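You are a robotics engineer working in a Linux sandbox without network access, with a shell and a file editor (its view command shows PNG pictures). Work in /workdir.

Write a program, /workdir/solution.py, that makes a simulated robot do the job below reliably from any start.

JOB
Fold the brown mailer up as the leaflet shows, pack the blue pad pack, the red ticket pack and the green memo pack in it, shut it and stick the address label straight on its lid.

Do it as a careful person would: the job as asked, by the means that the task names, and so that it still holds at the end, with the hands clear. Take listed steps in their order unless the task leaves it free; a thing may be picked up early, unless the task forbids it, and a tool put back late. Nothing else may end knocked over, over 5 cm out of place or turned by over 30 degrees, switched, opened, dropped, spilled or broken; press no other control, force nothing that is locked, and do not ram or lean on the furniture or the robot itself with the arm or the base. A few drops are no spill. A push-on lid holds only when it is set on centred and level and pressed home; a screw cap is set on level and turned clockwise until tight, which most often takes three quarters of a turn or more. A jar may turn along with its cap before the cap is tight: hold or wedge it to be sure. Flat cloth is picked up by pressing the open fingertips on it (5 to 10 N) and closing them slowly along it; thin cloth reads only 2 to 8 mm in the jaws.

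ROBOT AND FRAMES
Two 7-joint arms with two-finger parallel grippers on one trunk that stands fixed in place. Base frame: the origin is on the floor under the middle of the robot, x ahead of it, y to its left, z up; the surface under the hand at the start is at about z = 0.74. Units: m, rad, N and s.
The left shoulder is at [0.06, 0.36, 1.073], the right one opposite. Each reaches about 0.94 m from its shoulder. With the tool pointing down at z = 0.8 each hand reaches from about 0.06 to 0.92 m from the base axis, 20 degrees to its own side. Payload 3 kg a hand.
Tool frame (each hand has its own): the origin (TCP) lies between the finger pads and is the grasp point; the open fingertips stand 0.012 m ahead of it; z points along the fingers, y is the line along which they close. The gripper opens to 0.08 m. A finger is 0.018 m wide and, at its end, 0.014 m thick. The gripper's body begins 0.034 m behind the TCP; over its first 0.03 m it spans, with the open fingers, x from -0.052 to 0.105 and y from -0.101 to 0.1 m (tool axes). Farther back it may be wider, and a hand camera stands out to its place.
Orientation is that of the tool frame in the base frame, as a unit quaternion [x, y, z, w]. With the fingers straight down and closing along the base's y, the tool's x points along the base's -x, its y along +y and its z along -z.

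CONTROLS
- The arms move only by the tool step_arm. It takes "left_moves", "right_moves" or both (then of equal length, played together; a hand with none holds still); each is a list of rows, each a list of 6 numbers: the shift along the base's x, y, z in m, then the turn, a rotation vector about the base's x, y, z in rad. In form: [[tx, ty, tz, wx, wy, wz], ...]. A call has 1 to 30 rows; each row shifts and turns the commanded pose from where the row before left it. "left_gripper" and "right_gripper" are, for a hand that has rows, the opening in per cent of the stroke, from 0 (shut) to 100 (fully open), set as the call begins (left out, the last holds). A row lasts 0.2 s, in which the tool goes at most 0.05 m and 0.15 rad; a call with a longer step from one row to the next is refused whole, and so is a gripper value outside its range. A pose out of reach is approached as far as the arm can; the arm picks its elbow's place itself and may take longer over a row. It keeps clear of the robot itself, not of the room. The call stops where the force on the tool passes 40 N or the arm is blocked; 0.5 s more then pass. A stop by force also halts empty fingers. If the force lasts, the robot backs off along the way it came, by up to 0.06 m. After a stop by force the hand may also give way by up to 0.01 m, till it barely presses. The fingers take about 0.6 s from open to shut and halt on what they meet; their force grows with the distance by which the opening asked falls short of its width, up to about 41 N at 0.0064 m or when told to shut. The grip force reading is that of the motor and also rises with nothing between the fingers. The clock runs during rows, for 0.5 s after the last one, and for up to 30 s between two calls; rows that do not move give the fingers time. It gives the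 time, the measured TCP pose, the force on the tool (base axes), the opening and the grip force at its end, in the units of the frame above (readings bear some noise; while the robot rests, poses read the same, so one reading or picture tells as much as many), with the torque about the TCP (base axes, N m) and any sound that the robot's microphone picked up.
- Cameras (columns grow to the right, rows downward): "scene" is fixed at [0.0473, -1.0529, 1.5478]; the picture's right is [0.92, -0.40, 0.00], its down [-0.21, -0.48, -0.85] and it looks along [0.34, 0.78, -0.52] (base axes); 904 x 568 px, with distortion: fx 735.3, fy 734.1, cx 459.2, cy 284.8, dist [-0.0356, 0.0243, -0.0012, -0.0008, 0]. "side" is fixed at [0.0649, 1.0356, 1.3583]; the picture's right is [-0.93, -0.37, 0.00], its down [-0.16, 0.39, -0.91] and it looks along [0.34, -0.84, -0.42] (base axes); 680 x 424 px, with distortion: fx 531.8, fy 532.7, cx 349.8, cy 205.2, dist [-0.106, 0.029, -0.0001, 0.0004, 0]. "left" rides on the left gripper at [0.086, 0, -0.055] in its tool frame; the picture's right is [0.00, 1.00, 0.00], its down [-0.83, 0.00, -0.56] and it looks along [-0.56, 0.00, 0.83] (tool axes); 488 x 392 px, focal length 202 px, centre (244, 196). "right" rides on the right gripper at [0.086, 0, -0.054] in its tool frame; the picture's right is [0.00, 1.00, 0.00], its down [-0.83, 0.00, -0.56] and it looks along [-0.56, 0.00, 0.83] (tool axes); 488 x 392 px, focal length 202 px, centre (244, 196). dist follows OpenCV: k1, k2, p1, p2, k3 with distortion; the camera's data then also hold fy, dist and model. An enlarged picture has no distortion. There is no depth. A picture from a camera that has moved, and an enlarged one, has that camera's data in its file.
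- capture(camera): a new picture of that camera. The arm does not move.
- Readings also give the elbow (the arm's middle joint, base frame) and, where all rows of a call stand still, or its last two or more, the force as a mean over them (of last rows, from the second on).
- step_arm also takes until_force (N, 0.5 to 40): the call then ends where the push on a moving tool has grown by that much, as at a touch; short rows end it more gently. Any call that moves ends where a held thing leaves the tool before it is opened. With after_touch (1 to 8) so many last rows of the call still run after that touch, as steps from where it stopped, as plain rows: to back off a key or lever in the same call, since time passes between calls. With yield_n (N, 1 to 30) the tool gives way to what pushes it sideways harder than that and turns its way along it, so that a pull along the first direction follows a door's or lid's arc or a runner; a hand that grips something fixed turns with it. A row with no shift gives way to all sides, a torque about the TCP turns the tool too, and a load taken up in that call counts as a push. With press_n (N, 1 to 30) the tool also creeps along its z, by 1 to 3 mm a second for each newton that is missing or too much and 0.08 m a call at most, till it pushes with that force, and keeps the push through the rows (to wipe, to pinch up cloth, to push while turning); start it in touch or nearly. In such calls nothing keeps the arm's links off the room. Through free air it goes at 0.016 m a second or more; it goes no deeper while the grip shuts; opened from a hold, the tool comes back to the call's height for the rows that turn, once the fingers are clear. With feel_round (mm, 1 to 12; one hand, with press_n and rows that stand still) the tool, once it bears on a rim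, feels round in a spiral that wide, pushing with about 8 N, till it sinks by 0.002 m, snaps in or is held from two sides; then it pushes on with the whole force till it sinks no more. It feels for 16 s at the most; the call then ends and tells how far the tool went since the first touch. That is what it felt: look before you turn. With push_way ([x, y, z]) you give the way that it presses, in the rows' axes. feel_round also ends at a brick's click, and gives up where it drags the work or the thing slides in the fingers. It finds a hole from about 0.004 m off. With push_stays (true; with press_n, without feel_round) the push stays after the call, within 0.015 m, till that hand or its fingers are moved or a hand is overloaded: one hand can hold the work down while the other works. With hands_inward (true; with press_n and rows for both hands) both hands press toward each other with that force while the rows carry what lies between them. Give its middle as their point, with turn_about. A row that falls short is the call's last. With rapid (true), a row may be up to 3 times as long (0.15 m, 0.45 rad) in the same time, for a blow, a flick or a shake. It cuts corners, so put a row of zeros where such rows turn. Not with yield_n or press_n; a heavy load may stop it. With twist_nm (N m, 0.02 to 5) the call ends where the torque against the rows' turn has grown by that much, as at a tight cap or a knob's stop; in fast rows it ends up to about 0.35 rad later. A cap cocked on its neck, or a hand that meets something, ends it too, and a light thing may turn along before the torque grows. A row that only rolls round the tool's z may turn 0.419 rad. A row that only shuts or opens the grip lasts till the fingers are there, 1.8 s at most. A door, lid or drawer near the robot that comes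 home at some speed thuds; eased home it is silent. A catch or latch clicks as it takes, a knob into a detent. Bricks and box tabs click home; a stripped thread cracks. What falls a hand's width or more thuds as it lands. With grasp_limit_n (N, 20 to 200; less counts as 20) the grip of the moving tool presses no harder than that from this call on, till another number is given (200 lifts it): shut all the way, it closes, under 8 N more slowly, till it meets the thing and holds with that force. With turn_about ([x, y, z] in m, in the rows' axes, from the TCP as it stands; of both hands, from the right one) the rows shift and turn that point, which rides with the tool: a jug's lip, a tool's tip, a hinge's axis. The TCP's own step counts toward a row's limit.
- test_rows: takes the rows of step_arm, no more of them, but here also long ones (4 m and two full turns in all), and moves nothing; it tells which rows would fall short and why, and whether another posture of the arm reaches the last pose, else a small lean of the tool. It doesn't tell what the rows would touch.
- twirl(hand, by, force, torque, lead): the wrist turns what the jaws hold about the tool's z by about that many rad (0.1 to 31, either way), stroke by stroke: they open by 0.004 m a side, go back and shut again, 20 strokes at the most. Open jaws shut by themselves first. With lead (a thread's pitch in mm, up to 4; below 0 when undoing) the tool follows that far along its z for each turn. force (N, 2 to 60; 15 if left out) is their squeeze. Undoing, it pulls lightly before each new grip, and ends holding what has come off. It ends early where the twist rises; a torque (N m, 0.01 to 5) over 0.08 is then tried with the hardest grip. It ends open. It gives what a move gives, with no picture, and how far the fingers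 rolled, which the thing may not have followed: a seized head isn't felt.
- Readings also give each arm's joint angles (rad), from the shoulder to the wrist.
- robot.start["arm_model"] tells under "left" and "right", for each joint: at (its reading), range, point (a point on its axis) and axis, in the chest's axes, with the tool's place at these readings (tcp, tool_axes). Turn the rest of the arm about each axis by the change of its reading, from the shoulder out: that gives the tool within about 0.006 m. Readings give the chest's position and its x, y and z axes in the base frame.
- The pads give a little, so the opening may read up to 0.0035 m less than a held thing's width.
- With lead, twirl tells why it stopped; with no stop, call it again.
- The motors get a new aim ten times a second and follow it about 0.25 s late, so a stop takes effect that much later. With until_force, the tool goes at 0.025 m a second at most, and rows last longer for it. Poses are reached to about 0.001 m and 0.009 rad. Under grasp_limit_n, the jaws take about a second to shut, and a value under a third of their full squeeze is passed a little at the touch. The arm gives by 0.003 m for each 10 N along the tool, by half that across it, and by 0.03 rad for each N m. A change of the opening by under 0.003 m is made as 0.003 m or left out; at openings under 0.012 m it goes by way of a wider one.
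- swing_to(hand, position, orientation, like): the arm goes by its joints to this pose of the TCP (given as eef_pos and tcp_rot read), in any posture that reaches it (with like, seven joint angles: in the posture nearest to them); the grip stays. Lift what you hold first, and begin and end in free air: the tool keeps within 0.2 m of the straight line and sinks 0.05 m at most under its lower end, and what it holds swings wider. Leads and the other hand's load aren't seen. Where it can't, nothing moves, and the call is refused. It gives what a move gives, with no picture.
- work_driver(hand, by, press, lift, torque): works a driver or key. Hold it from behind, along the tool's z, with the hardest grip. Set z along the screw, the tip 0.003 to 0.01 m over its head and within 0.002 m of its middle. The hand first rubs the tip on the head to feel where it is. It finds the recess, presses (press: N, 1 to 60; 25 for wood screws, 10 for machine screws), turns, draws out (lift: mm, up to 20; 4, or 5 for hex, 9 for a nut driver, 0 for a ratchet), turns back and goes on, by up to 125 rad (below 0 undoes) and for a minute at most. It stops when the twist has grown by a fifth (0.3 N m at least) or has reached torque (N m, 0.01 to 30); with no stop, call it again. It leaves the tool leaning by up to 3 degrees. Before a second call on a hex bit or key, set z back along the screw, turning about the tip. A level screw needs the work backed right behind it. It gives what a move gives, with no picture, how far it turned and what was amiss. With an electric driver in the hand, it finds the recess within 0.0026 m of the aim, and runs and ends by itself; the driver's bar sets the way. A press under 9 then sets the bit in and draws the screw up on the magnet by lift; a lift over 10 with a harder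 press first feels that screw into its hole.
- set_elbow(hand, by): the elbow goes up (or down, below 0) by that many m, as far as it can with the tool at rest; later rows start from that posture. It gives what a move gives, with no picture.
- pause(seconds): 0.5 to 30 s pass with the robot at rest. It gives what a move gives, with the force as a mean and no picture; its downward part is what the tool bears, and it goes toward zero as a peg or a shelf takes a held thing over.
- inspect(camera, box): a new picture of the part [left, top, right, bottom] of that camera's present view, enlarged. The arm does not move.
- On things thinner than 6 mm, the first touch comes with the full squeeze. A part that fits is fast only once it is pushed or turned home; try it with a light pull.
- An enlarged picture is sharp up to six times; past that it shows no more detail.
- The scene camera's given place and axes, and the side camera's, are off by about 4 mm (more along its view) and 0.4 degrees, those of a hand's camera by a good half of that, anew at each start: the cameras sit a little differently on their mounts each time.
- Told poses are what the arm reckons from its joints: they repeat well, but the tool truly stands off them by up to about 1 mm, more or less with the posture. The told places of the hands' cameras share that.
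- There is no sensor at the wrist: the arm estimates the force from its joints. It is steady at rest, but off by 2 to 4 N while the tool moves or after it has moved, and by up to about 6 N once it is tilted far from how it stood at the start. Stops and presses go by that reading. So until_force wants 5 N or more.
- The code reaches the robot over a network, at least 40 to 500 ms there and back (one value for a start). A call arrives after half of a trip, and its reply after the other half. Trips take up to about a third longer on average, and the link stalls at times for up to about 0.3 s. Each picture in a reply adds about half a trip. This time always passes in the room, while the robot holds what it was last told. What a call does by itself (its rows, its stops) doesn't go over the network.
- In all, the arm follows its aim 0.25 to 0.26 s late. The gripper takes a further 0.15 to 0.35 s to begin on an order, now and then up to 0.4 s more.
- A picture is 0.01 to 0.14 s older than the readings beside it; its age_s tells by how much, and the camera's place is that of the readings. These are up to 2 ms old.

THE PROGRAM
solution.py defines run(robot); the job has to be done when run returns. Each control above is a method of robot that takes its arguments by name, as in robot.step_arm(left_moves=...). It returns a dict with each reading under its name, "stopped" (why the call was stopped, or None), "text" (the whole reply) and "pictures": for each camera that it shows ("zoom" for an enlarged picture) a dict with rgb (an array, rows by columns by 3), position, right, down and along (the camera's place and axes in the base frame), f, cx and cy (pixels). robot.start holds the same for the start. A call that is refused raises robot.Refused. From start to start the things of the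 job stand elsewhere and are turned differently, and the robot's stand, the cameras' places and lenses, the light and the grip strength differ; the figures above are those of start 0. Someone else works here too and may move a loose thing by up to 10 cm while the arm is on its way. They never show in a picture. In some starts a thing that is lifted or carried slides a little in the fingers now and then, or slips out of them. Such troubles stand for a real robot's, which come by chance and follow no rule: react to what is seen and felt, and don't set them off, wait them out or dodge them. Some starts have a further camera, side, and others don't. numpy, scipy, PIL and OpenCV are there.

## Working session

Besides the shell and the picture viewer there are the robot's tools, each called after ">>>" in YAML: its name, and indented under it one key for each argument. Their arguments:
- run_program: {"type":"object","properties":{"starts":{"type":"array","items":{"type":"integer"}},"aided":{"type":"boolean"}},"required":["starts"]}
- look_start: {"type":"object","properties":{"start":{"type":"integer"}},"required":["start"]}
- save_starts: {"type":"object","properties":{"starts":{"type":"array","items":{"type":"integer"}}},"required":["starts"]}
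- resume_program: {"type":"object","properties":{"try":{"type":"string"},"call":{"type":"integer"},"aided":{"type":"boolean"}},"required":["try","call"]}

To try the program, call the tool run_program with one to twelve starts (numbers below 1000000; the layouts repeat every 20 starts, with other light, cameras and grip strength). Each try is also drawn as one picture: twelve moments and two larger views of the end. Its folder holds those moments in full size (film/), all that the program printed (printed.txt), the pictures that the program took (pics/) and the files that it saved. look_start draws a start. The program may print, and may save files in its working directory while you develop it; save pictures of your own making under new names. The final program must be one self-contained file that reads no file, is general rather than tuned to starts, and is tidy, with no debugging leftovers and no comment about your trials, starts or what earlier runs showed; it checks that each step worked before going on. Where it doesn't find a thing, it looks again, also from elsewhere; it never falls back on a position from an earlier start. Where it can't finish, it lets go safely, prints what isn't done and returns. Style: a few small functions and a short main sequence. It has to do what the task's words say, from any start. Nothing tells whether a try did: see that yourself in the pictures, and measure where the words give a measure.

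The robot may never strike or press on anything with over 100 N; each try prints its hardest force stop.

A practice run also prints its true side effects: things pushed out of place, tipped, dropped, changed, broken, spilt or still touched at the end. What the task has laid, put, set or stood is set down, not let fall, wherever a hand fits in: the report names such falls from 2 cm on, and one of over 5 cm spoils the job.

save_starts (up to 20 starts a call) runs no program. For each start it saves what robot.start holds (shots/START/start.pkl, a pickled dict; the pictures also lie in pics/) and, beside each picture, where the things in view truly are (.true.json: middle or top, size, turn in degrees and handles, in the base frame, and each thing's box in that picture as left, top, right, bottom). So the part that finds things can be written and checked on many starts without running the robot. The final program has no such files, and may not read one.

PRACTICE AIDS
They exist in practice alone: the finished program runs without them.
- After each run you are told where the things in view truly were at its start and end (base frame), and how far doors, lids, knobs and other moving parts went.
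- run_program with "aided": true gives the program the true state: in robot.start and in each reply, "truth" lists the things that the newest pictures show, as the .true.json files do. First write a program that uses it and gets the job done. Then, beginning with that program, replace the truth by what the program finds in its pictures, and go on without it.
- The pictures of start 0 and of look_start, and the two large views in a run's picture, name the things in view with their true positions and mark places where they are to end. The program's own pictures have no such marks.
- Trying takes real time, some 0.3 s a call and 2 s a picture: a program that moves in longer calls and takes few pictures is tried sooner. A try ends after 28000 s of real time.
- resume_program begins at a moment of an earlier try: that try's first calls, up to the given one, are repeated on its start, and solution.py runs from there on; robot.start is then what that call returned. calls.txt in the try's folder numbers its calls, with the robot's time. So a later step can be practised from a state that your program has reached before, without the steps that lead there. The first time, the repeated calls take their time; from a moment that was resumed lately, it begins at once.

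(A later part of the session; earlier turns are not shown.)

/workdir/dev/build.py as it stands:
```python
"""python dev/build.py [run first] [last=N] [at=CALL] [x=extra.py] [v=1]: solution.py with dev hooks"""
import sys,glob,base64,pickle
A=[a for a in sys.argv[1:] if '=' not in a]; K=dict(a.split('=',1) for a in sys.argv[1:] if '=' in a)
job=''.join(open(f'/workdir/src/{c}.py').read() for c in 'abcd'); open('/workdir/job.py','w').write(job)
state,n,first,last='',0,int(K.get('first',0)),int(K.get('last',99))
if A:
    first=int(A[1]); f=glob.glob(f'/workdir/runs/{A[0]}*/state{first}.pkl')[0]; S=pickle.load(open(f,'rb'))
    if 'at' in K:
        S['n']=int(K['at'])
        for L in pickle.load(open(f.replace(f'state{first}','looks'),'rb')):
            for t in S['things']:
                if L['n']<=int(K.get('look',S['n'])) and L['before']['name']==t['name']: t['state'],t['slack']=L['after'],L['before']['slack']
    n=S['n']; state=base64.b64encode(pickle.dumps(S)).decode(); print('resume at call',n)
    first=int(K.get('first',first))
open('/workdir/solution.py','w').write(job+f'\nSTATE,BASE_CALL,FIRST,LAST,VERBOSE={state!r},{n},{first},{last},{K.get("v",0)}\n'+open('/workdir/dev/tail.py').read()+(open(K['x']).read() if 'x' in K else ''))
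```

>>> resume_program:
  try: "114_start190"
  call: 432

```text
start 190: the program ran to its end; ended at 1445 s after 135 calls; force stops 0; side effects: none; picture: runs/118_start190/film.png
truly, at the start (base frame, m): brown mailer middle [0.527, -0.008, 0.741], turned -105.0 degrees; blue pad pack middle [0.729, 0.252, 0.748], turned 151.0 degrees; brown mailer inside top [0.531, -0.009, 0.743], turned -105.0 degrees; red ticket pack middle [0.733, 0.136, 0.748], turned 30.0 degrees; green memo pack middle [0.49, 0.24, 0.748], turned 83.0 degrees; address label middle [0.643, -0.294, 0.816], turned -89.0 degrees; brown mailer right back ear middle [0.583, -0.13, 0.741], turned to 0.0 degrees (shut 90.0, open 0.0); brown mailer left inner wall middle [0.577, 0.181, 0.741], turned to -0.0 degrees (shut 90.0, open 0.0); brown mailer right lid wing middle [0.667, -0.147, 0.741], turned to 0.0 degrees (shut 90.0, open 0.0); brown mailer right outer wall middle [0.496, -0.123, 0.741], turned to -0.0 degrees (shut 90.0, open 0.0); brown mailer right wall top middle [0.486, -0.161, 0.741], turned to -0.0 degrees (shut 90.0, open 0.0); label feeder middle [0.696, -0.293, 0.777], turned -89.0 degrees; brown mailer right inner wall middle [0.477, -0.198, 0.741], turned to -0.0 degrees (shut 90.0, open 0.0); brown mailer left wall top middle [0.567, 0.144, 0.741], turned to -0.0 degrees (shut 90.0, open 0.0); brown mailer back wall middle [0.611, -0.031, 0.741], turned to -0.0 degrees (shut 90.0, open 0.0); brown mailer lid middle [0.693, -0.053, 0.741], turned to -0.0 degrees (shut 90.0, open 0.0)
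truly, at the end (base frame, m): brown mailer middle [0.506, 0.006, 0.741], turned -91.0 degrees; blue pad pack middle [0.509, 0.002, 0.751], turned -91.0 degrees; brown mailer inside top [0.51, 0.006, 0.743], turned -91.0 degrees; red ticket pack middle [0.507, 0.005, 0.767], turned 88.0 degrees; green memo pack middle [0.507, 0.006, 0.783], turned 88.0 degrees; address label middle [0.503, -0.008, 0.812], turned -91.0 degrees; brown mailer right wall top middle [0.504, -0.075, 0.813], turned to 88.8 degrees (shut 90.0, open 0.0); brown mailer left wall top middle [0.508, 0.086, 0.812], turned to 91.1 degrees (shut 90.0, open 0.0); brown mailer right outer wall middle [0.504, -0.078, 0.777], turned to 89.6 degrees (shut 90.0, open 0.0); brown mailer left outer wall middle [0.508, 0.089, 0.777], turned to 89.6 degrees (shut 90.0, open 0.0); brown mailer left front ear middle [0.479, 0.086, 0.776], turned to 89.5 degrees (shut 90.0, open 0.0); brown mailer right front ear middle [0.475, -0.074, 0.776], turned to 89.5 degrees (shut 90.0, open 0.0); brown mailer right lid wing middle [0.507, -0.066, 0.784], turned to 91.5 degrees (shut 90.0, open 0.0); brown mailer left lid wing middle [0.51, 0.078, 0.784], turned to 89.2 degrees (shut 90.0, open 0.0); brown mailer right inner wall middle [0.504, -0.071, 0.778], turned to 90.6 degrees (shut 90.0, open 0.0); brown mailer left inner wall middle [0.508, 0.082, 0.778], turned to 88.3 degrees (shut 90.0, open 0.0)
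truly, parts that move: brown mailer right back ear turns from 90 (shut) to 0 (open) degrees: 0 at the start, -26.4 to 165.1 on the way, 90 at the end; brown mailer left inner wall turns from 90 (shut) to 0 (open) degrees: -0 at the start, -0 to 110.6 on the way, 88.3 at the end; brown mailer right lid wing turns from 90 (shut) to 0 (open) degrees: 0 at the start, -11.8 to 164.1 on the way, 91.5 at the end; brown mailer right outer wall turns from 90 (shut) to 0 (open) degrees: -0 at the start, -0 to 90.4 on the way, 89.6 at the end; brown mailer right wall top turns from 90 (shut) to 0 (open) degrees: -0 at the start, -0.4 to 98.8 on the way, 88.8 at the end; brown mailer right inner wall turns from 90 (shut) to 0 (open) degrees: -0 at the start, -0 to 119.4 on the way, 90.6 at the end; brown mailer left wall top turns from 90 (shut) to 0 (open) degrees: -0 at the start, -0 to 98.2 on the way, 91.1 at the end; brown mailer back wall turns from 90 (shut) to 0 (open) degrees: -0 at the start, -0 to 147.4 on the way, 91.1 at the end
END #567 1444s cpu 11
```

```bash
cd /workdir && ls runs | tail -5 && ls -la runs/117_start181 && grep -n "meets_feeder\|77.5" src/*.py && grep -v "touch" runs/118_start190/log.txt | cut -c1-150 | head -40
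```

```text
114_start208
115_start190
116_start190
117_start181
118_start190
total 144
drwxr-xr-x   3 agent agent   4096 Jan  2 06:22 .
drwxr-xr-x 215 agent agent  12288 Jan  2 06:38 ..
drwxr-xr-x   2 agent agent   4096 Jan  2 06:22 .link
-rw-r--r--   1 agent agent      0 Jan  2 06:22 log.txt
-rw-r--r--   1 agent agent      0 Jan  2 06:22 printed.txt
-rw-r--r--   1 agent agent 126475 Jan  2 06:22 solution.py
src/c.py:126:    def meets_feeder(self, action):
src/c.py:295:        return box.tool(-8 * U + 77.5 * hand.out + 77.7 * H, lean(hand.out, 38), hand.out, (-9, 0, 12))
src/d.py:51:    if bench.meets_feeder(lambda: hold(holder, box)):
== 9 shut the lid #432 1123s cpu 0
 #434 1123s shut_lid brown [485.6 -30.2  -0.4] q1.00 s0.80 
 #437 1132s pin_rim brown [485.7 -29.7  -1. ] q1.00 s0.89 
 #442 1140s work brown [485.3 -29.   -0.9] q1.00 s0.79 
 #453 1183s crease brown [485.1 -28.4  -0.7] q1.00 s0.91 lid=32
 #462 1206s crease brown [485.4 -28.4  -0.9] q1.00 s0.98 lid=91
== 10 press the side walls home #464 1212s cpu 4
 #468 1222s pin brown [485.3 -27.6  -0.4] q0.99 s0.96 
 #476 1242s pin brown [484.1 -27.3  -0.8] q0.99 s0.98 
== 11 lay the label on the lid #481 1255s cpu 5
 #483 1255s bring_label brown [483.6 -26.5  -0.9] q1.00 s0.98 
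 #483 1255s bring_label white [ 640.1 -296.7    1.4] q0.94 s1.00 slope0 pitch0 z76
 #485 1255s locate_all brown [483.6 -26.5  -0.9] q1.00 s0.98 
  place [501.6   3.5  -0.9]
 #488 1262s drag brown [485.8 -28.   -0.8] q0.99 s0.89 
 #496 1279s slide brown [503.3   5.4  -1. ] q1.00 s0.98 
  place [501.3  -4.6  -1. ]
 #499 1288s peel white [ 636.4 -295.3    1.3] q0.73 s1.00 slope0 pitch0 z76
   #501 peel right F [-5.7  0.6 17. ]
 #508 1310s carry_over brown [501.2   8.7  -1.1] q1.00 s0.91 
 #512 1319s hanging_label white [512.9 -13.6  -8.4] q0.91 s0.50 slope34 pitch0 z122
 #514 1321s hanging_label white [502.4  -3.6  -1.8] q0.91 s0.50 slope33 pitch0 z123
== 12 press the label down #531 1371s cpu 10
 #533 1371s press_label brown [503.4   4.3  -1.7] q1.00 s0.82 
 #533 1371s press_label white [500.1 -14.8  -1.3] q0.73 s1.00 slope0 pitch0 z75
 #567 1444s press_label brown [503.9   4.6  -1.6] q1.00 s0.82 
 #567 1444s press_label white [500.6 -15.   -1.1] q0.73 s1.00 slope0 pitch0 z75
END #567 1444s cpu 11
```

```bash
cd /workdir && export OMP_NUM_THREADS=1 OPENBLAS_NUM_THREADS=1 && python dev/build.py && cp job.py solution.py && python -m py_compile solution.py && (python -m pyflakes solution.py 2>/dev/null; awk 'length>120' solution.py | wc -l; wc -l solution.py; diff /tmp/job_114.py solution.py)
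```

```text
0
1936 solution.py
116a117
> FEEDER_TOP = LABEL_HEIGHT + 12
574a576,580
> def hand_balls(poses):
>     """The balls (x, y, z, radius) that fill a hand at all of the poses."""
>     return np.concatenate([np.c_[placed(pose, HAND_BALLS[:, :3]), HAND_BALLS[:, 3]] for pose in poses])
> 
> 
893c899
<         known = grown(known, 7) | grown(footprint([placed(self.label.frame, FEEDER)]), 15)
---
>         known = grown(known, 7) | grown(self.under_feeder(), 15)
898a905,911
>     def under_feeder(self):
>         return footprint([placed(self.label.frame, FEEDER)])
> 
>     def meets_feeder(self, action):
>         hands = hand_balls([pose for _, pose, _ in self.rehearse(action)])
>         return lack(self.under_feeder(), hands, FEEDER_TOP, np.zeros((1, 3)), 6).any()
> 
909c922
<             hands += [np.c_[placed(pose, HAND_BALLS[:, :3]), HAND_BALLS[:, 3]] for pose in poses]
---
>             hands.append(hand_balls(poses))
918c931
<         cost += 0.1 * crowding(footprint([placed(self.label.frame, FEEDER)]), LABEL_HEIGHT + 12)
---
>         cost += 0.1 * crowding(self.under_feeder(), FEEDER_TOP)
1064c1077
<         return box.tool(-8 * U + 80 * hand.out + 77.7 * H, lean(hand.out, 38), hand.out, (-9, 0, 12))
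---
>         return box.tool(-8 * U + 77.5 * hand.out + 77.7 * H, lean(hand.out, 38), hand.out, (-9, 0, 12))
1564,1565c1577,1581
<     """Take hold of the mailer, slide it to where there is room for the work, and do that."""
<     bench, box = holder.bench, holder.bench.mailer
---
>     """Take hold of the mailer, slide it to where there is room for the work, and do that.
> 
>     If the feeder is in the holder's way, the other hand brings the mailer there first.
>     """
>     bench, box, helper = holder.bench, holder.bench.mailer, holder.other
1568a1585,1591
>     def bring():
>         hold_front(helper, box)
>         carry(helper, box, **place)
>         release_front(helper, box)
>         helper.park()
>         bench.locate(box)
> 
1572c1595
<         holder.other.park()
---
>         helper.park()
1575a1599,1600
>     if bench.meets_feeder(lambda: hold(holder, box)):
>         perform(helper, bring)
```

>>> run_program:
  starts: [181,191,192,194,195,196,197,198,199,201,203,210]

```text
start 181: the program ran to its end; ended at 1401 s after 643 calls; force stops 0; side effects: none; picture: runs/119_start181/film.png
truly, at the start (base frame, m): brown mailer middle [0.408, -0.011, 0.741], turned -88.0 degrees; blue pad pack middle [0.54, 0.322, 0.748], turned -169.0 degrees; brown mailer inside top [0.412, -0.011, 0.743], turned -88.0 degrees; red ticket pack middle [0.585, 0.219, 0.748], turned -166.0 degrees; green memo pack middle [0.34, 0.358, 0.748], turned 65.0 degrees; address label middle [0.501, -0.23, 0.816], turned -75.0 degrees; label feeder middle [0.552, -0.217, 0.777], turned -75.0 degrees; brown mailer right lid wing middle [0.583, -0.101, 0.741], turned to 0.0 degrees (shut 90.0, open 0.0); brown mailer right back ear middle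 [0.497, -0.11, 0.741], turned to 0.0 degrees (shut 90.0, open 0.0); brown mailer lid middle [0.58, -0.003, 0.741], turned to -0.0 degrees (shut 90.0, open 0.0); brown mailer tuck flap middle [0.661, 0.0, 0.741], turned to -0.0 degrees (shut 90.0, open 0.0); brown mailer right wall top middle [0.414, -0.169, 0.741], turned to -0.0 degrees (shut 90.0, open 0.0); brown mailer right inner wall middle [0.416, -0.206, 0.741], turned to -0.0 degrees (shut 90.0, open 0.0); brown mailer back wall middle [0.495, -0.007, 0.741], turned to -0.0 degrees (shut 90.0, open 0.0); brown mailer right outer wall middle [0.413, -0.13, 0.741], turned to -0.0 degrees (shut 90.0, open 0.0); brown mailer left inner wall middle [0.399, 0.185, 0.741], turned to -0.0 degrees (shut 90.0, open 0.0)
truly, at the end (base frame, m): brown mailer middle [0.502, 0.016, 0.741], turned -99.0 degrees; blue pad pack middle [0.501, 0.019, 0.751], turned -99.0 degrees; brown mailer inside top [0.506, 0.016, 0.743], turned -99.0 degrees; red ticket pack middle [0.501, 0.021, 0.767], turned -98.0 degrees; green memo pack middle [0.501, 0.022, 0.783], turned 81.0 degrees; address label middle [0.507, -0.002, 0.812], turned -99.0 degrees; label feeder middle [0.552, -0.216, 0.777], turned -75.0 degrees; brown mailer right wall top middle [0.489, -0.063, 0.813], turned to 89.6 degrees (shut 90.0, open 0.0); brown mailer left wall top middle [0.515, 0.096, 0.813], turned to 89.8 degrees (shut 90.0, open 0.0); brown mailer right outer wall middle [0.489, -0.066, 0.777], turned to 89.6 degrees (shut 90.0, open 0.0); brown mailer left front ear middle [0.486, 0.1, 0.776], turned to 89.5 degrees (shut 90.0, open 0.0); brown mailer right lid wing middle [0.493, -0.055, 0.784], turned to 90.2 degrees (shut 90.0, open 0.0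); brown mailer right back ear middle [0.517, -0.067, 0.775], turned to 90.0 degrees (shut 90.0, open 0.0); brown mailer right inner wall middle [0.49, -0.059, 0.778], turned to 89.8 degrees (shut 90.0, open 0.0); brown mailer left outer wall middle [0.515, 0.099, 0.777], turned to 89.6 degrees (shut 90.0, open 0.0); brown mailer right front ear middle [0.461, -0.058, 0.776], turned to 89.8 degrees (shut 90.0, open 0.0)
truly, parts that move: brown mailer right lid wing turns from 90 (shut) to 0 (open) degrees: 0 at the start, -12.7 to 163.2 on the way, 90.2 at the end; brown mailer right back ear turns from 90 (shut) to 0 (open) degrees: 0 at the start, -22.2 to 165.7 on the way, 90 at the end; brown mailer lid turns from 90 (shut) to 0 (open) degrees: -0 at the start, -103.8 to 91.5 on the way, 91.5 at the end; brown mailer tuck flap turns from 90 (shut) to 0 (open) degrees: -0 at the start, -0 to 114.5 on the way, 88.1 at the end; brown mailer right wall top turns from 90 (shut) to 0 (open) degrees: -0 at the start, -0.5 to 99.1 on the way, 89.6 at the end; brown mailer right inner wall turns from 90 (shut) to 0 (open) degrees: -0 at the start, -0 to 119.1 on the way, 89.8 at the end; brown mailer back wall turns from 90 (shut) to 0 (open) degrees: -0 at the start, -0 to 145.9 on the way, 91 at the end; brown mailer right outer wall turns from 90 (shut) to 0 (open) degrees: -0 at the start, -0 to 90.4 on the way, 89.6 at the end
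done

start 191: the program ran to its end; ended at 1336 s after 572 calls; force stops 0; side effects: none; picture: runs/119_start191/film.png
truly, at the start (base frame, m): brown mailer middle [0.502, -0.029, 0.741], turned -108.0 degrees; blue pad pack middle [0.632, 0.302, 0.748], turned 29.0 degrees; brown mailer inside top [0.505, -0.031, 0.743], turned -108.0 degrees; red ticket pack middle [0.747, 0.2, 0.748], turned -98.0 degrees; green memo pack middle [0.419, 0.25, 0.748], turned -121.0 degrees; address label middle [0.695, -0.257, 0.816], turned -76.0 degrees; label feeder middle [0.747, -0.245, 0.777], turned -76.0 degrees; brown mailer right lid wing middle [0.634, -0.177, 0.741], turned to 0.0 degrees (shut 90.0, open 0.0); brown mailer right back ear middle [0.55, -0.154, 0.741], turned to 0.0 degrees (shut 90.0, open 0.0); brown mailer lid middle [0.665, -0.084, 0.741], turned to -0.0 degrees (shut 90.0, open 0.0); brown mailer tuck flap middle [0.743, -0.109, 0.741], turned to -0.0 degrees (shut 90.0, open 0.0); brown mailer back wall middle [0.584, -0.057, 0.741], turned to -0.0 degrees (shut 90.0, open 0.0); brown mailer right outer wall middle [0.464, -0.142, 0.741], turned to -0.0 degrees (shut 90.0, open 0.0); brown mailer right wall top middle [0.452, -0.179, 0.741], turned to -0.0 degrees (shut 90.0, open 0.0); brown mailer right inner wall middle [0.44, -0.215, 0.741], turned to -0.0 degrees (shut 90.0, open 0.0); brown mailer left inner wall middle [0.563, 0.156, 0.741], turned to -0.0 degrees (shut 90.0, open 0.0)
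truly, at the end (base frame, m): brown mailer middle [0.5, 0.004, 0.741], turned -91.0 degrees; blue pad pack middle [0.499, 0.002, 0.751], turned 89.0 degrees; brown mailer inside top [0.504, 0.004, 0.743], turned -91.0 degrees; red ticket pack middle [0.5, 0.007, 0.767], turned -92.0 degrees; green memo pack middle [0.501, 0.005, 0.783], turned -91.0 degrees; address label middle [0.5, -0.015, 0.812], turned -91.0 degrees; brown mailer right wall top middle [0.498, -0.076, 0.813], turned to 90.3 degrees (shut 90.0, open 0.0); brown mailer left wall top middle [0.501, 0.084, 0.813], turned to 89.7 degrees (shut 90.0, open 0.0); brown mailer right outer wall middle [0.498, -0.079, 0.777], turned to 89.6 degrees (shut 90.0, open 0.0); brown mailer left outer wall middle [0.501, 0.088, 0.777], turned to 89.6 degrees (shut 90.0, open 0.0); brown mailer right front ear middle [0.469, -0.075, 0.776], turned to 89.5 degrees (shut 90.0, open 0.0); brown mailer right lid wing middle [0.501, -0.068, 0.784], turned to 90.1 degrees (shut 90.0, open 0.0); brown mailer left front ear middle [0.472, 0.085, 0.776], turned to 89.5 degrees (shut 90.0, open 0.0); brown mailer right inner wall middle [0.498, -0.072, 0.778], turned to 89.1 degrees (shut 90.0, open 0.0); brown mailer left lid wing middle [0.503, 0.076, 0.784], turned to 89.7 degrees (shut 90.0, open 0.0); brown mailer left inner wall middle [0.501, 0.081, 0.778], turned to 89.7 degrees (shut 90.0, open 0.0)
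truly, parts that move: brown mailer right lid wing turns from 90 (shut) to 0 (open) degrees: 0 at the start, -12.9 to 161 on the way, 90.1 at the end; brown mailer right back ear turns from 90 (shut) to 0 (open) degrees: 0 at the start, -20.8 to 168 on the way, 90 at the end; brown mailer lid turns from 90 (shut) to 0 (open) degrees: -0 at the start, -100.8 to 91.5 on the way, 91.5 at the end; brown mailer tuck flap turns from 90 (shut) to 0 (open) degrees: -0 at the start, -0 to 114.1 on the way, 88.1 at the end; brown mailer back wall turns from 90 (shut) to 0 (open) degrees: -0 at the start, -0 to 145.4 on the way, 91.1 at the end; brown mailer right outer wall turns from 90 (shut) to 0 (open) degrees: -0 at the start, -0 to 90.4 on the way, 89.6 at the end; brown mailer right wall top turns from 90 (shut) to 0 (open) degrees: -0 at the start, -0.5 to 98.2 on the way, 90.3 at the end; brown mailer right inner wall turns from 90 (shut) to 0 (open) degrees: -0 at the start, -0 to 110.1 on the way, 89.1 at the end
done

start 192: the program ran to its end; ended at 1376 s after 606 calls; force stops 0; side effects: none; picture: runs/119_start192/film.png
truly, at the start (base frame, m): brown mailer middle [0.448, -0.084, 0.741], turned -76.0 degrees; blue pad pack middle [0.603, 0.255, 0.748], turned 27.0 degrees; brown mailer inside top [0.451, -0.083, 0.743], turned -76.0 degrees; red ticket pack middle [0.622, 0.119, 0.748], turned -177.0 degrees; green memo pack middle [0.425, 0.245, 0.748], turned 101.0 degrees; address label middle [0.662, -0.277, 0.816], turned -118.0 degrees; label feeder middle [0.709, -0.302, 0.777], turned -118.0 degrees; brown mailer right inner wall middle [0.495, -0.274, 0.741], turned to -0.0 degrees (shut 90.0, open 0.0); brown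 mailer right wall top middle [0.485, -0.237, 0.741], turned to -0.0 degrees (shut 90.0, open 0.0); brown mailer right back ear middle [0.555, -0.163, 0.741], turned to 0.0 degrees (shut 90.0, open 0.0); brown mailer right outer wall middle [0.476, -0.2, 0.741], turned to -0.0 degrees (shut 90.0, open 0.0); brown mailer right lid wing middle [0.638, -0.138, 0.741], turned to 0.0 degrees (shut 90.0, open 0.0); brown mailer right front ear middle [0.389, -0.204, 0.741], turned to -0.0 degrees (shut 90.0, open 0.0); brown mailer back wall middle [0.532, -0.063, 0.741], turned to -0.0 degrees (shut 90.0, open 0.0); brown mailer lid middle [0.615, -0.043, 0.741], turned to -0.0 degrees (shut 90.0, open 0.0); brown mailer left lid wing middle [0.591, 0.052, 0.741], turned to 0.0 degrees (shut 90.0, open 0.0)
truly, at the end (base frame, m): brown mailer middle [0.499, -0.023, 0.741], turned -91.0 degrees; blue pad pack middle [0.499, -0.025, 0.751], turned 88.0 degrees; brown mailer inside top [0.503, -0.023, 0.743], turned -91.0 degrees; red ticket pack middle [0.5, -0.028, 0.767], turned -91.0 degrees; green memo pack middle [0.499, -0.021, 0.783], turned -91.0 degrees; address label middle [0.498, -0.04, 0.812], turned -91.0 degrees; brown mailer right wall top middle [0.497, -0.103, 0.813], turned to 89.6 degrees (shut 90.0, open 0.0); brown mailer left wall top middle [0.5, 0.057, 0.812], turned to 90.8 degrees (shut 90.0, open 0.0); brown mailer right outer wall middle [0.497, -0.106, 0.777], turned to 89.6 degrees (shut 90.0, open 0.0); brown mailer left outer wall middle [0.5, 0.061, 0.777], turned to 89.6 degrees (shut 90.0, open 0.0); brown mailer left front ear middle [0.471, 0.058, 0.776], turned to 89.5 degrees (shut 90.0, open 0.0); brown mailer right lid wing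 middle [0.499, -0.095, 0.784], turned to 89.8 degrees (shut 90.0, open 0.0); brown mailer right front ear middle [0.468, -0.102, 0.776], turned to 89.5 degrees (shut 90.0, open 0.0); brown mailer left lid wing middle [0.502, 0.05, 0.784], turned to 89.2 degrees (shut 90.0, open 0.0); brown mailer right inner wall middle [0.497, -0.099, 0.778], turned to 89.8 degrees (shut 90.0, open 0.0); brown mailer left inner wall middle [0.5, 0.054, 0.778], turned to 88.7 degrees (shut 90.0, open 0.0)
truly, parts that move: brown mailer right inner wall turns from 90 (shut) to 0 (open) degrees: -0 at the start, -0 to 118.8 on the way, 89.8 at the end; brown mailer right wall top turns from 90 (shut) to 0 (open) degrees: -0 at the start, -0.4 to 98.8 on the way, 89.6 at the end; brown mailer right back ear turns from 90 (shut) to 0 (open) degrees: 0 at the start, -22.9 to 167.4 on the way, 90 at the end; brown mailer right outer wall turns from 90 (shut) to 0 (open) degrees: -0 at the start, -0.1 to 90.4 on the way, 89.6 at the end; brown mailer right lid wing turns from 90 (shut) to 0 (open) degrees: 0 at the start, -12.3 to 162.8 on the way, 89.8 at the end; brown mailer right front ear turns from 90 (shut) to 0 (open) degrees: -0 at the start, -9 to 151.7 on the way, 89.5 at the end; brown mailer back wall turns from 90 (shut) to 0 (open) degrees: -0 at the start, -0 to 146.2 on the way, 91.1 at the end; brown mailer lid turns from 90 (shut) to 0 (open) degrees: -0 at the start, -101.5 to 91.5 on the way, 91.5 at the end
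raise the back wall: the back wall did not come up
done

start 194: the program ran to its end; ended at 1532 s after 659 calls; force stops 0; side effects: none; picture: runs/119_start194/film.png
truly, at the start (base frame, m): brown mailer middle [0.396, 0.057, 0.741], turned -75.0 degrees; blue pad pack middle [0.641, 0.353, 0.748], turned 23.0 degrees; brown mailer inside top [0.4, 0.058, 0.743], turned -75.0 degrees; red ticket pack middle [0.596, 0.252, 0.748], turned 165.0 degrees; green memo pack middle [0.391, 0.344, 0.748], turned 71.0 degrees; address label middle [0.574, -0.165, 0.816], turned -111.0 degrees; brown mailer right lid wing middle [0.587, 0.007, 0.741], turned to 0.0 degrees (shut 90.0, open 0.0); label feeder middle [0.623, -0.184, 0.777], turned -111.0 degrees; brown mailer right back ear middle [0.505, -0.02, 0.741], turned to 0.0 degrees (shut 90.0, open 0.0); brown mailer left lid wing middle [0.537, 0.196, 0.741], turned to 0.0 degrees (shut 90.0, open 0.0); brown mailer lid middle [0.563, 0.102, 0.741], turned to -0.0 degrees (shut 90.0, open 0.0); brown mailer tuck flap middle [0.642, 0.123, 0.741], turned to -0.0 degrees (shut 90.0, open 0.0); brown mailer back wall middle [0.48, 0.08, 0.741], turned to -0.0 degrees (shut 90.0, open 0.0); brown mailer left back ear middle [0.452, 0.179, 0.741], turned to 0.0 degrees (shut 90.0, open 0.0); brown mailer left inner wall middle [0.346, 0.246, 0.741], turned to -0.0 degrees (shut 90.0, open 0.0); brown mailer right wall top middle [0.437, -0.095, 0.741], turned to -0.0 degrees (shut 90.0, open 0.0)
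truly, at the end (base frame, m): brown mailer middle [0.505, 0.021, 0.741], turned -91.0 degrees; blue pad pack middle [0.505, 0.021, 0.751], turned 90.0 degrees; brown mailer inside top [0.509, 0.02, 0.743], turned -91.0 degrees; red ticket pack middle [0.504, 0.022, 0.767], turned -91.0 degrees; green memo pack middle [0.505, 0.025, 0.783], turned 89.0 degrees; address label middle [0.507, 0.0, 0.812], turned -91.0 degrees; brown mailer right wall top middle [0.503, -0.06, 0.813], turned to 90.1 degrees (shut 90.0, open 0.0); brown mailer left wall top middle [0.507, 0.101, 0.813], turned to 89.7 degrees (shut 90.0, open 0.0); label feeder middle [0.624, -0.184, 0.777], turned -112.0 degrees; brown mailer right outer wall middle [0.503, -0.063, 0.777], turned to 89.6 degrees (shut 90.0, open 0.0); brown mailer right front ear middle [0.474, -0.059, 0.776], turned to 89.8 degrees (shut 90.0, open 0.0); brown mailer left outer wall middle [0.507, 0.104, 0.777], turned to 89.6 degrees (shut 90.0, open 0.0); brown mailer left front ear middle [0.478, 0.101, 0.776], turned to 89.5 degrees (shut 90.0, open 0.0); brown mailer right lid wing middle [0.506, -0.05, 0.784], turned to 92.5 degrees (shut 90.0, open 0.0); brown mailer right inner wall middle [0.503, -0.056, 0.778], turned to 89.3 degrees (shut 90.0, open 0.0); brown mailer left lid wing middle [0.509, 0.092, 0.784], turned to 92.1 degrees (shut 90.0, open 0.0)
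truly, parts that move: brown mailer right lid wing turns from 90 (shut) to 0 (open) degrees: 0 at the start, -12.7 to 166.6 on the way, 92.5 at the end; brown mailer right back ear turns from 90 (shut) to 0 (open) degrees: 0 at the start, -22.4 to 166.7 on the way, 90 at the end; brown mailer left lid wing turns from 90 (shut) to 0 (open) degrees: 0 at the start, -1.4 to 165.3 on the way, 92.1 at the end; brown mailer lid turns from 90 (shut) to 0 (open) degrees: -0 at the start, -103.5 to 91.5 on the way, 91.5 at the end; brown mailer tuck flap turns from 90 (shut) to 0 (open) degrees: -0 at the start, -0 to 114.7 on the way, 88.1 at the end; brown mailer back wall turns from 90 (shut) to 0 (open) degrees: -0 at the start, -0 to 146 on the way, 91 at the end; brown mailer left back ear turns from 90 (shut) to 0 (open) degrees: 0 at the start, -22.4 to 154.9 on the way, 89.5 at the end; brown mailer left inner wall turns from 90 (shut) to 0 (open) degrees: -0 at the start, -0 to 110.1 on the way, 89.7 at the end
lay the label on the lid: the address label does not stay in place
lay the label on the lid: the address label does not stay in place
lay the label on the lid: the address label does not stay in place
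done

start 195: the program ran to its end; ended at 1338 s after 556 calls; force stops 0; side effects: none; picture: runs/119_start195/film.png
truly, at the start (base frame, m): brown mailer middle [0.445, -0.061, 0.741], turned -69.0 degrees; blue pad pack middle [0.685, 0.262, 0.748], turned -55.0 degrees; brown mailer inside top [0.449, -0.059, 0.743], turned -69.0 degrees; red ticket pack middle [0.642, 0.143, 0.748], turned -6.0 degrees; green memo pack middle [0.425, 0.239, 0.748], turned 132.0 degrees; address label middle [0.626, -0.341, 0.816], turned -85.0 degrees; brown mailer right wall top middle [0.502, -0.208, 0.741], turned to -0.0 degrees (shut 90.0, open 0.0); brown mailer right outer wall middle [0.488, -0.172, 0.741], turned to -0.0 degrees (shut 90.0, open 0.0); brown mailer right inner wall middle [0.515, -0.244, 0.741], turned to -0.0 degrees (shut 90.0, open 0.0); brown mailer right front ear middle [0.402, -0.187, 0.741], turned to -0.0 degrees (shut 90.0, open 0.0); brown mailer right back ear middle [0.562, -0.126, 0.741], turned to 0.0 degrees (shut 90.0, open 0.0); brown mailer front wall middle [0.365, -0.092, 0.741], turned to 0.0 degrees (shut 90.0, open 0.0); label feeder middle [0.679, -0.336, 0.777], turned -85.0 degrees; brown mailer back wall middle [0.527, -0.03, 0.741], turned to -0.0 degrees (shut 90.0, open 0.0); brown mailer right lid wing middle [0.641, -0.091, 0.741], turned to 0.0 degrees (shut 90.0, open 0.0); brown mailer lid middle [0.607, 0.001, 0.741], turned to -0.0 degrees (shut 90.0, open 0.0)
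truly, at the end (base frame, m): brown mailer middle [0.503, 0.002, 0.741], turned -90.0 degrees; blue pad pack middle [0.504, 0.002, 0.751], turned -90.0 degrees; brown mailer inside top [0.507, 0.002, 0.743], turned -90.0 degrees; red ticket pack middle [0.503, 0.0, 0.767], turned 90.0 degrees; green memo pack middle [0.503, 0.003, 0.783], turned -91.0 degrees; address label middle [0.499, -0.016, 0.812], turned -88.0 degrees; brown mailer left wall top middle [0.503, 0.082, 0.813], turned to 89.9 degrees (shut 90.0, open 0.0); brown mailer right wall top middle [0.503, -0.078, 0.813], turned to 89.3 degrees (shut 90.0, open 0.0); brown mailer left outer wall middle [0.503, 0.086, 0.777], turned to 89.6 degrees (shut 90.0, open 0.0); brown mailer right outer wall middle [0.503, -0.081, 0.777], turned to 89.6 degrees (shut 90.0, open 0.0); brown mailer left front ear middle [0.474, 0.082, 0.776], turned to 89.5 degrees (shut 90.0, open 0.0); brown mailer right front ear middle [0.474, -0.078, 0.776], turned to 89.5 degrees (shut 90.0, open 0.0); brown mailer left lid wing middle [0.505, 0.073, 0.784], turned to 92.5 degrees (shut 90.0, open 0.0); brown mailer left inner wall middle [0.503, 0.079, 0.778], turned to 89.5 degrees (shut 90.0, open 0.0); brown mailer right lid wing middle [0.505, -0.069, 0.784], turned to 91.0 degrees (shut 90.0, open 0.0); brown mailer right inner wall middle [0.503, -0.074, 0.778], turned to 90.1 degrees (shut 90.0, open 0.0)
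truly, parts that move: brown mailer right wall top turns from 90 (shut) to 0 (open) degrees: -0 at the start, -0.4 to 98.3 on the way, 89.3 at the end; brown mailer right outer wall turns from 90 (shut) to 0 (open) degrees: -0 at the start, -0 to 90.3 on the way, 89.6 at the end; brown mailer right inner wall turns from 90 (shut) to 0 (open) degrees: -0 at the start, -0 to 119.2 on the way, 90.1 at the end; brown mailer right front ear turns from 90 (shut) to 0 (open) degrees: -0 at the start, -10.6 to 153.1 on the way, 89.5 at the end; brown mailer right back ear turns from 90 (shut) to 0 (open) degrees: 0 at the start, -21 to 168.6 on the way, 90 at the end; brown mailer front wall turns from 90 (shut) to 0 (open) degrees: 0 at the start, 0 to 140.2 on the way, 89.3 at the end; brown mailer back wall turns from 90 (shut) to 0 (open) degrees: -0 at the start, -0 to 145.5 on the way, 91.1 at the end; brown mailer right lid wing turns from 90 (shut) to 0 (open) degrees: 0 at the start, -12.1 to 163.1 on the way, 91 at the end
done

start 196: the program ran to its end; ended at 1385 s after 548 calls; force stops 1, the hardest at 40 N; side effects: none; picture: runs/119_start196/film.png
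truly, at the start (base frame, m): brown mailer middle [0.479, 0.109, 0.741], turned -118.0 degrees; blue pad pack middle [0.659, 0.399, 0.748], turned 71.0 degrees; brown mailer inside top [0.482, 0.107, 0.743], turned -118.0 degrees; red ticket pack middle [0.534, 0.382, 0.748], turned -147.0 degrees; green memo pack middle [0.362, 0.4, 0.748], turned 57.0 degrees; address label middle [0.546, -0.182, 0.816], turned -106.0 degrees; brown mailer right back ear middle [0.506, -0.022, 0.741], turned to 0.0 degrees (shut 90.0, open 0.0); brown mailer right lid wing middle [0.584, -0.059, 0.741], turned to 0.0 degrees (shut 90.0, open 0.0); brown mailer back wall middle [0.556, 0.068, 0.741], turned to -0.0 degrees (shut 90.0, open 0.0); brown mailer right outer wall middle [0.423, 0.004, 0.741], turned to -0.0 degrees (shut 90.0, open 0.0); brown mailer right wall top middle [0.404, -0.03, 0.741], turned to -0.0 degrees (shut 90.0, open 0.0); brown mailer lid middle [0.631, 0.027, 0.741], turned to -0.0 degrees (shut 90.0, open 0.0); brown mailer right inner wall middle [0.386, -0.063, 0.741], turned to -0.0 degrees (shut 90.0, open 0.0); label feeder middle [0.597, -0.197, 0.777], turned -106.0 degrees; brown mailer right front ear middle [0.355, 0.059, 0.741], turned to -0.0 degrees (shut 90.0, open 0.0); brown mailer tuck flap middle [0.703, -0.011, 0.741], turned to -0.0 degrees (shut 90.0, open 0.0)
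truly, at the end (base frame, m): brown mailer middle [0.502, -0.006, 0.741], turned -100.0 degrees; blue pad pack middle [0.503, -0.004, 0.751], turned 80.0 degrees; brown mailer inside top [0.506, -0.007, 0.743], turned -100.0 degrees; red ticket pack middle [0.502, -0.005, 0.767], turned -101.0 degrees; green memo pack middle [0.502, -0.002, 0.783], turned 79.0 degrees; address label middle [0.498, -0.023, 0.812], turned -99.0 degrees; label feeder middle [0.597, -0.197, 0.777], turned -106.0 degrees; brown mailer right wall top middle [0.489, -0.086, 0.812], turned to 90.6 degrees (shut 90.0, open 0.0); brown mailer left wall top middle [0.515, 0.073, 0.813], turned to 89.2 degrees (shut 90.0, open 0.0); brown mailer right outer wall middle [0.488, -0.089, 0.777], turned to 89.6 degrees (shut 90.0, open 0.0); brown mailer left front ear middle [0.487, 0.077, 0.776], turned to 89.5 degrees (shut 90.0, open 0.0); brown mailer right lid wing middle [0.492, -0.077, 0.784], turned to 91.0 degrees (shut 90.0, open 0.0); brown mailer right back ear middle [0.516, -0.09, 0.775], turned to 90.0 degrees (shut 90.0, open 0.0); brown mailer right inner wall middle [0.489, -0.082, 0.778], turned to 88.8 degrees (shut 90.0, open 0.0); brown mailer left outer wall middle [0.516, 0.076, 0.777], turned to 89.6 degrees (shut 90.0, open 0.0); brown mailer right front ear middle [0.46, -0.081, 0.776], turned to 89.5 degrees (shut 90.0, open 0.0)
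truly, parts that move: brown mailer right back ear turns from 90 (shut) to 0 (open) degrees: 0 at the start, -21.4 to 167.8 on the way, 90 at the end; brown mailer right lid wing turns from 90 (shut) to 0 (open) degrees: 0 at the start, -11.5 to 162.7 on the way, 91 at the end; brown mailer back wall turns from 90 (shut) to 0 (open) degrees: -0 at the start, -0 to 145.6 on the way, 91.1 at the end; brown mailer right outer wall turns from 90 (shut) to 0 (open) degrees: -0 at the start, -0 to 90.4 on the way, 89.6 at the end; brown mailer right wall top turns from 90 (shut) to 0 (open) degrees: -0 at the start, -0.4 to 98.7 on the way, 90.6 at the end; brown mailer lid turns from 90 (shut) to 0 (open) degrees: -0 at the start, -101.5 to 91.5 on the way, 91.5 at the end; brown mailer right inner wall turns from 90 (shut) to 0 (open) degrees: -0 at the start, -0 to 117.6 on the way, 88.8 at the end; brown mailer right front ear turns from 90 (shut) to 0 (open) degrees: -0 at the start, -12 to 151.3 on the way, 89.5 at the end
done

start 197: the program ran to its end; ended at 1484 s after 625 calls; force stops 0; side effects: none; picture: runs/119_start197/film.png
truly, at the start (base frame, m): brown mailer middle [0.378, -0.078, 0.741], turned -77.0 degrees; blue pad pack middle [0.481, 0.238, 0.748], turned 97.0 degrees; brown mailer inside top [0.382, -0.077, 0.743], turned -77.0 degrees; red ticket pack middle [0.626, 0.241, 0.748], turned -139.0 degrees; green memo pack middle [0.359, 0.246, 0.748], turned -127.0 degrees; address label middle [0.51, -0.332, 0.816], turned -68.0 degrees; label feeder middle [0.559, -0.312, 0.777], turned -68.0 degrees; brown mailer right back ear middle [0.485, -0.158, 0.741], turned to 0.0 degrees (shut 90.0, open 0.0);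 brown mailer right lid wing middle [0.568, -0.133, 0.741], turned to 0.0 degrees (shut 90.0, open 0.0); brown mailer right wall top middle [0.415, -0.231, 0.741], turned to -0.0 degrees (shut 90.0, open 0.0); brown mailer right outer wall middle [0.406, -0.193, 0.741], turned to -0.0 degrees (shut 90.0, open 0.0); brown mailer right inner wall middle [0.424, -0.268, 0.741], turned to -0.0 degrees (shut 90.0, open 0.0); brown mailer back wall middle [0.463, -0.057, 0.741], turned to -0.0 degrees (shut 90.0, open 0.0); brown mailer lid middle [0.546, -0.038, 0.741], turned to -0.0 degrees (shut 90.0, open 0.0); brown mailer tuck flap middle [0.625, -0.019, 0.741], turned to -0.0 degrees (shut 90.0, open 0.0); brown mailer right front ear middle [0.319, -0.197, 0.741], turned to -0.0 degrees (shut 90.0, open 0.0)
truly, at the end (base frame, m): brown mailer middle [0.502, -0.003, 0.741], turned -90.0 degrees; blue pad pack middle [0.502, -0.003, 0.751], turned -90.0 degrees; brown mailer inside top [0.506, -0.003, 0.743], turned -90.0 degrees; red ticket pack middle [0.501, -0.002, 0.767], turned -91.0 degrees; green memo pack middle [0.502, 0.001, 0.783], turned -90.0 degrees; address label middle [0.502, -0.019, 0.812], turned -89.0 degrees; label feeder middle [0.559, -0.312, 0.777], turned -68.0 degrees; brown mailer right wall top middle [0.503, -0.083, 0.813], turned to 89.2 degrees (shut 90.0, open 0.0); brown mailer left wall top middle [0.502, 0.077, 0.812], turned to 91.4 degrees (shut 90.0, open 0.0); brown mailer right outer wall middle [0.503, -0.086, 0.777], turned to 89.6 degrees (shut 90.0, open 0.0); brown mailer left outer wall middle [0.502, 0.081, 0.777], turned to 89.6 degrees (shut 90.0, open 0.0); brown mailer right front ear middle [0.473, -0.083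, 0.776], turned to 89.6 degrees (shut 90.0, open 0.0); brown mailer left front ear middle [0.473, 0.077, 0.776], turned to 89.5 degrees (shut 90.0, open 0.0); brown mailer left lid wing middle [0.504, 0.07, 0.784], turned to 89.2 degrees (shut 90.0, open 0.0); brown mailer right lid wing middle [0.505, -0.074, 0.784], turned to 91.3 degrees (shut 90.0, open 0.0); brown mailer right inner wall middle [0.503, -0.079, 0.778], turned to 90.2 degrees (shut 90.0, open 0.0)
truly, parts that move: brown mailer right back ear turns from 90 (shut) to 0 (open) degrees: 0 at the start, -25.8 to 167.4 on the way, 90 at the end; brown mailer right lid wing turns from 90 (shut) to 0 (open) degrees: 0 at the start, -13.1 to 164.3 on the way, 91.3 at the end; brown mailer right wall top turns from 90 (shut) to 0 (open) degrees: -0 at the start, -0.4 to 98.7 on the way, 89.2 at the end; brown mailer right outer wall turns from 90 (shut) to 0 (open) degrees: -0 at the start, -0 to 90.4 on the way, 89.6 at the end; brown mailer right inner wall turns from 90 (shut) to 0 (open) degrees: -0 at the start, -0 to 119.3 on the way, 90.2 at the end; brown mailer back wall turns from 90 (shut) to 0 (open) degrees: -0 at the start, -0 to 147.2 on the way, 91.1 at the end; brown mailer lid turns from 90 (shut) to 0 (open) degrees: -0 at the start, -102.3 to 91.5 on the way, 91.5 at the end; brown mailer tuck flap turns from 90 (shut) to 0 (open) degrees: -0 at the start, -0 to 114.6 on the way, 88.1 at the end
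put the packs in: the red ticket pack has been moved
done

start 198: the program ran to its end; ended at 1368 s after 590 calls; force stops 2, the hardest at 40 N; side effects: none; picture: runs/119_start198/film.png
truly, at the start (base frame, m): brown mailer middle [0.395, -0.029, 0.741], turned -95.0 degrees; blue pad pack middle [0.601, 0.227, 0.748], turned -161.0 degrees; brown mailer inside top [0.399, -0.029, 0.743], turned -95.0 degrees; red ticket pack middle [0.578, 0.139, 0.748], turned 178.0 degrees; green memo pack middle [0.365, 0.236, 0.748], turned -151.0 degrees; address label middle [0.561, -0.27, 0.816], turned -122.0 degrees; brown mailer right back ear middle [0.472, -0.138, 0.741], turned to 0.0 degrees (shut 90.0, open 0.0); label feeder middle [0.606, -0.298, 0.777], turned -122.0 degrees; brown mailer right lid wing middle [0.558, -0.14, 0.741], turned to 0.0 degrees (shut 90.0, open 0.0); brown mailer right wall top middle [0.382, -0.186, 0.741], turned to -0.0 degrees (shut 90.0, open 0.0); brown mailer right inner wall middle [0.379, -0.224, 0.741], turned to -0.0 degrees (shut 90.0, open 0.0); brown mailer right outer wall middle [0.385, -0.147, 0.741], turned to -0.0 degrees (shut 90.0, open 0.0); brown mailer back wall middle [0.482, -0.036, 0.741], turned to -0.0 degrees (shut 90.0, open 0.0); brown mailer lid middle [0.567, -0.043, 0.741], turned to -0.0 degrees (shut 90.0, open 0.0); brown mailer right front ear middle [0.302, -0.124, 0.741], turned to -0.0 degrees (shut 90.0, open 0.0); brown mailer tuck flap middle [0.648, -0.049, 0.741], turned to -0.0 degrees (shut 90.0, open 0.0)
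truly, at the end (base frame, m): brown mailer middle [0.499, -0.018, 0.741], turned -90.0 degrees; blue pad pack middle [0.499, -0.017, 0.751], turned -90.0 degrees; brown mailer inside top [0.503, -0.018, 0.743], turned -90.0 degrees; red ticket pack middle [0.5, -0.015, 0.767], turned -90.0 degrees; green memo pack middle [0.499, -0.016, 0.783], turned -90.0 degrees; address label middle [0.503, -0.037, 0.812], turned -90.0 degrees; label feeder middle [0.606, -0.298, 0.777], turned -123.0 degrees; brown mailer right wall top middle [0.499, -0.099, 0.813], turned to 90.0 degrees (shut 90.0, open 0.0); brown mailer left wall top middle [0.5, 0.062, 0.813], turned to 90.0 degrees (shut 90.0, open 0.0); brown mailer right outer wall middle [0.499, -0.102, 0.777], turned to 89.6 degrees (shut 90.0, open 0.0); brown mailer right front ear middle [0.47, -0.098, 0.776], turned to 89.7 degrees (shut 90.0, open 0.0); brown mailer left outer wall middle [0.5, 0.065, 0.777], turned to 89.6 degrees (shut 90.0, open 0.0); brown mailer right lid wing middle [0.501, -0.09, 0.784], turned to 90.4 degrees (shut 90.0, open 0.0); brown mailer left front ear middle [0.47, 0.062, 0.776], turned to 89.5 degrees (shut 90.0, open 0.0); brown mailer right inner wall middle [0.499, -0.095, 0.778], turned to 89.4 degrees (shut 90.0, open 0.0); brown mailer left lid wing middle [0.502, 0.054, 0.784], turned to 89.2 degrees (shut 90.0, open 0.0)
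truly, parts that move: brown mailer right back ear turns from 90 (shut) to 0 (open) degrees: 0 at the start, -19.9 to 166.8 on the way, 90 at the end; brown mailer right lid wing turns from 90 (shut) to 0 (open) degrees: 0 at the start, -12.7 to 162.6 on the way, 90.4 at the end; brown mailer right wall top turns from 90 (shut) to 0 (open) degrees: -0 at the start, -0.5 to 99.1 on the way, 90 at the end; brown mailer right inner wall turns from 90 (shut) to 0 (open) degrees: -0 at the start, -0 to 117.6 on the way, 89.4 at the end; brown mailer right outer wall turns from 90 (shut) to 0 (open) degrees: -0 at the start, -0 to 90.4 on the way, 89.6 at the end; brown mailer back wall turns from 90 (shut) to 0 (open) degrees: -0 at the start, -0 to 145.1 on the way, 91.1 at the end; brown mailer lid turns from 90 (shut) to 0 (open) degrees: -0 at the start, -102.4 to 91.5 on the way, 91.5 at the end; brown mailer right front ear turns from 90 (shut) to 0 (open) degrees: -0 at the start, -8.3 to 156.4 on the way, 89.7 at the end
raise the front wall: the fold "front" stands at 48 degrees
done

start 199: the program ran to its end; ended at 1422 s after 542 calls; force stops 0; side effects: none; picture: runs/119_start199/film.png
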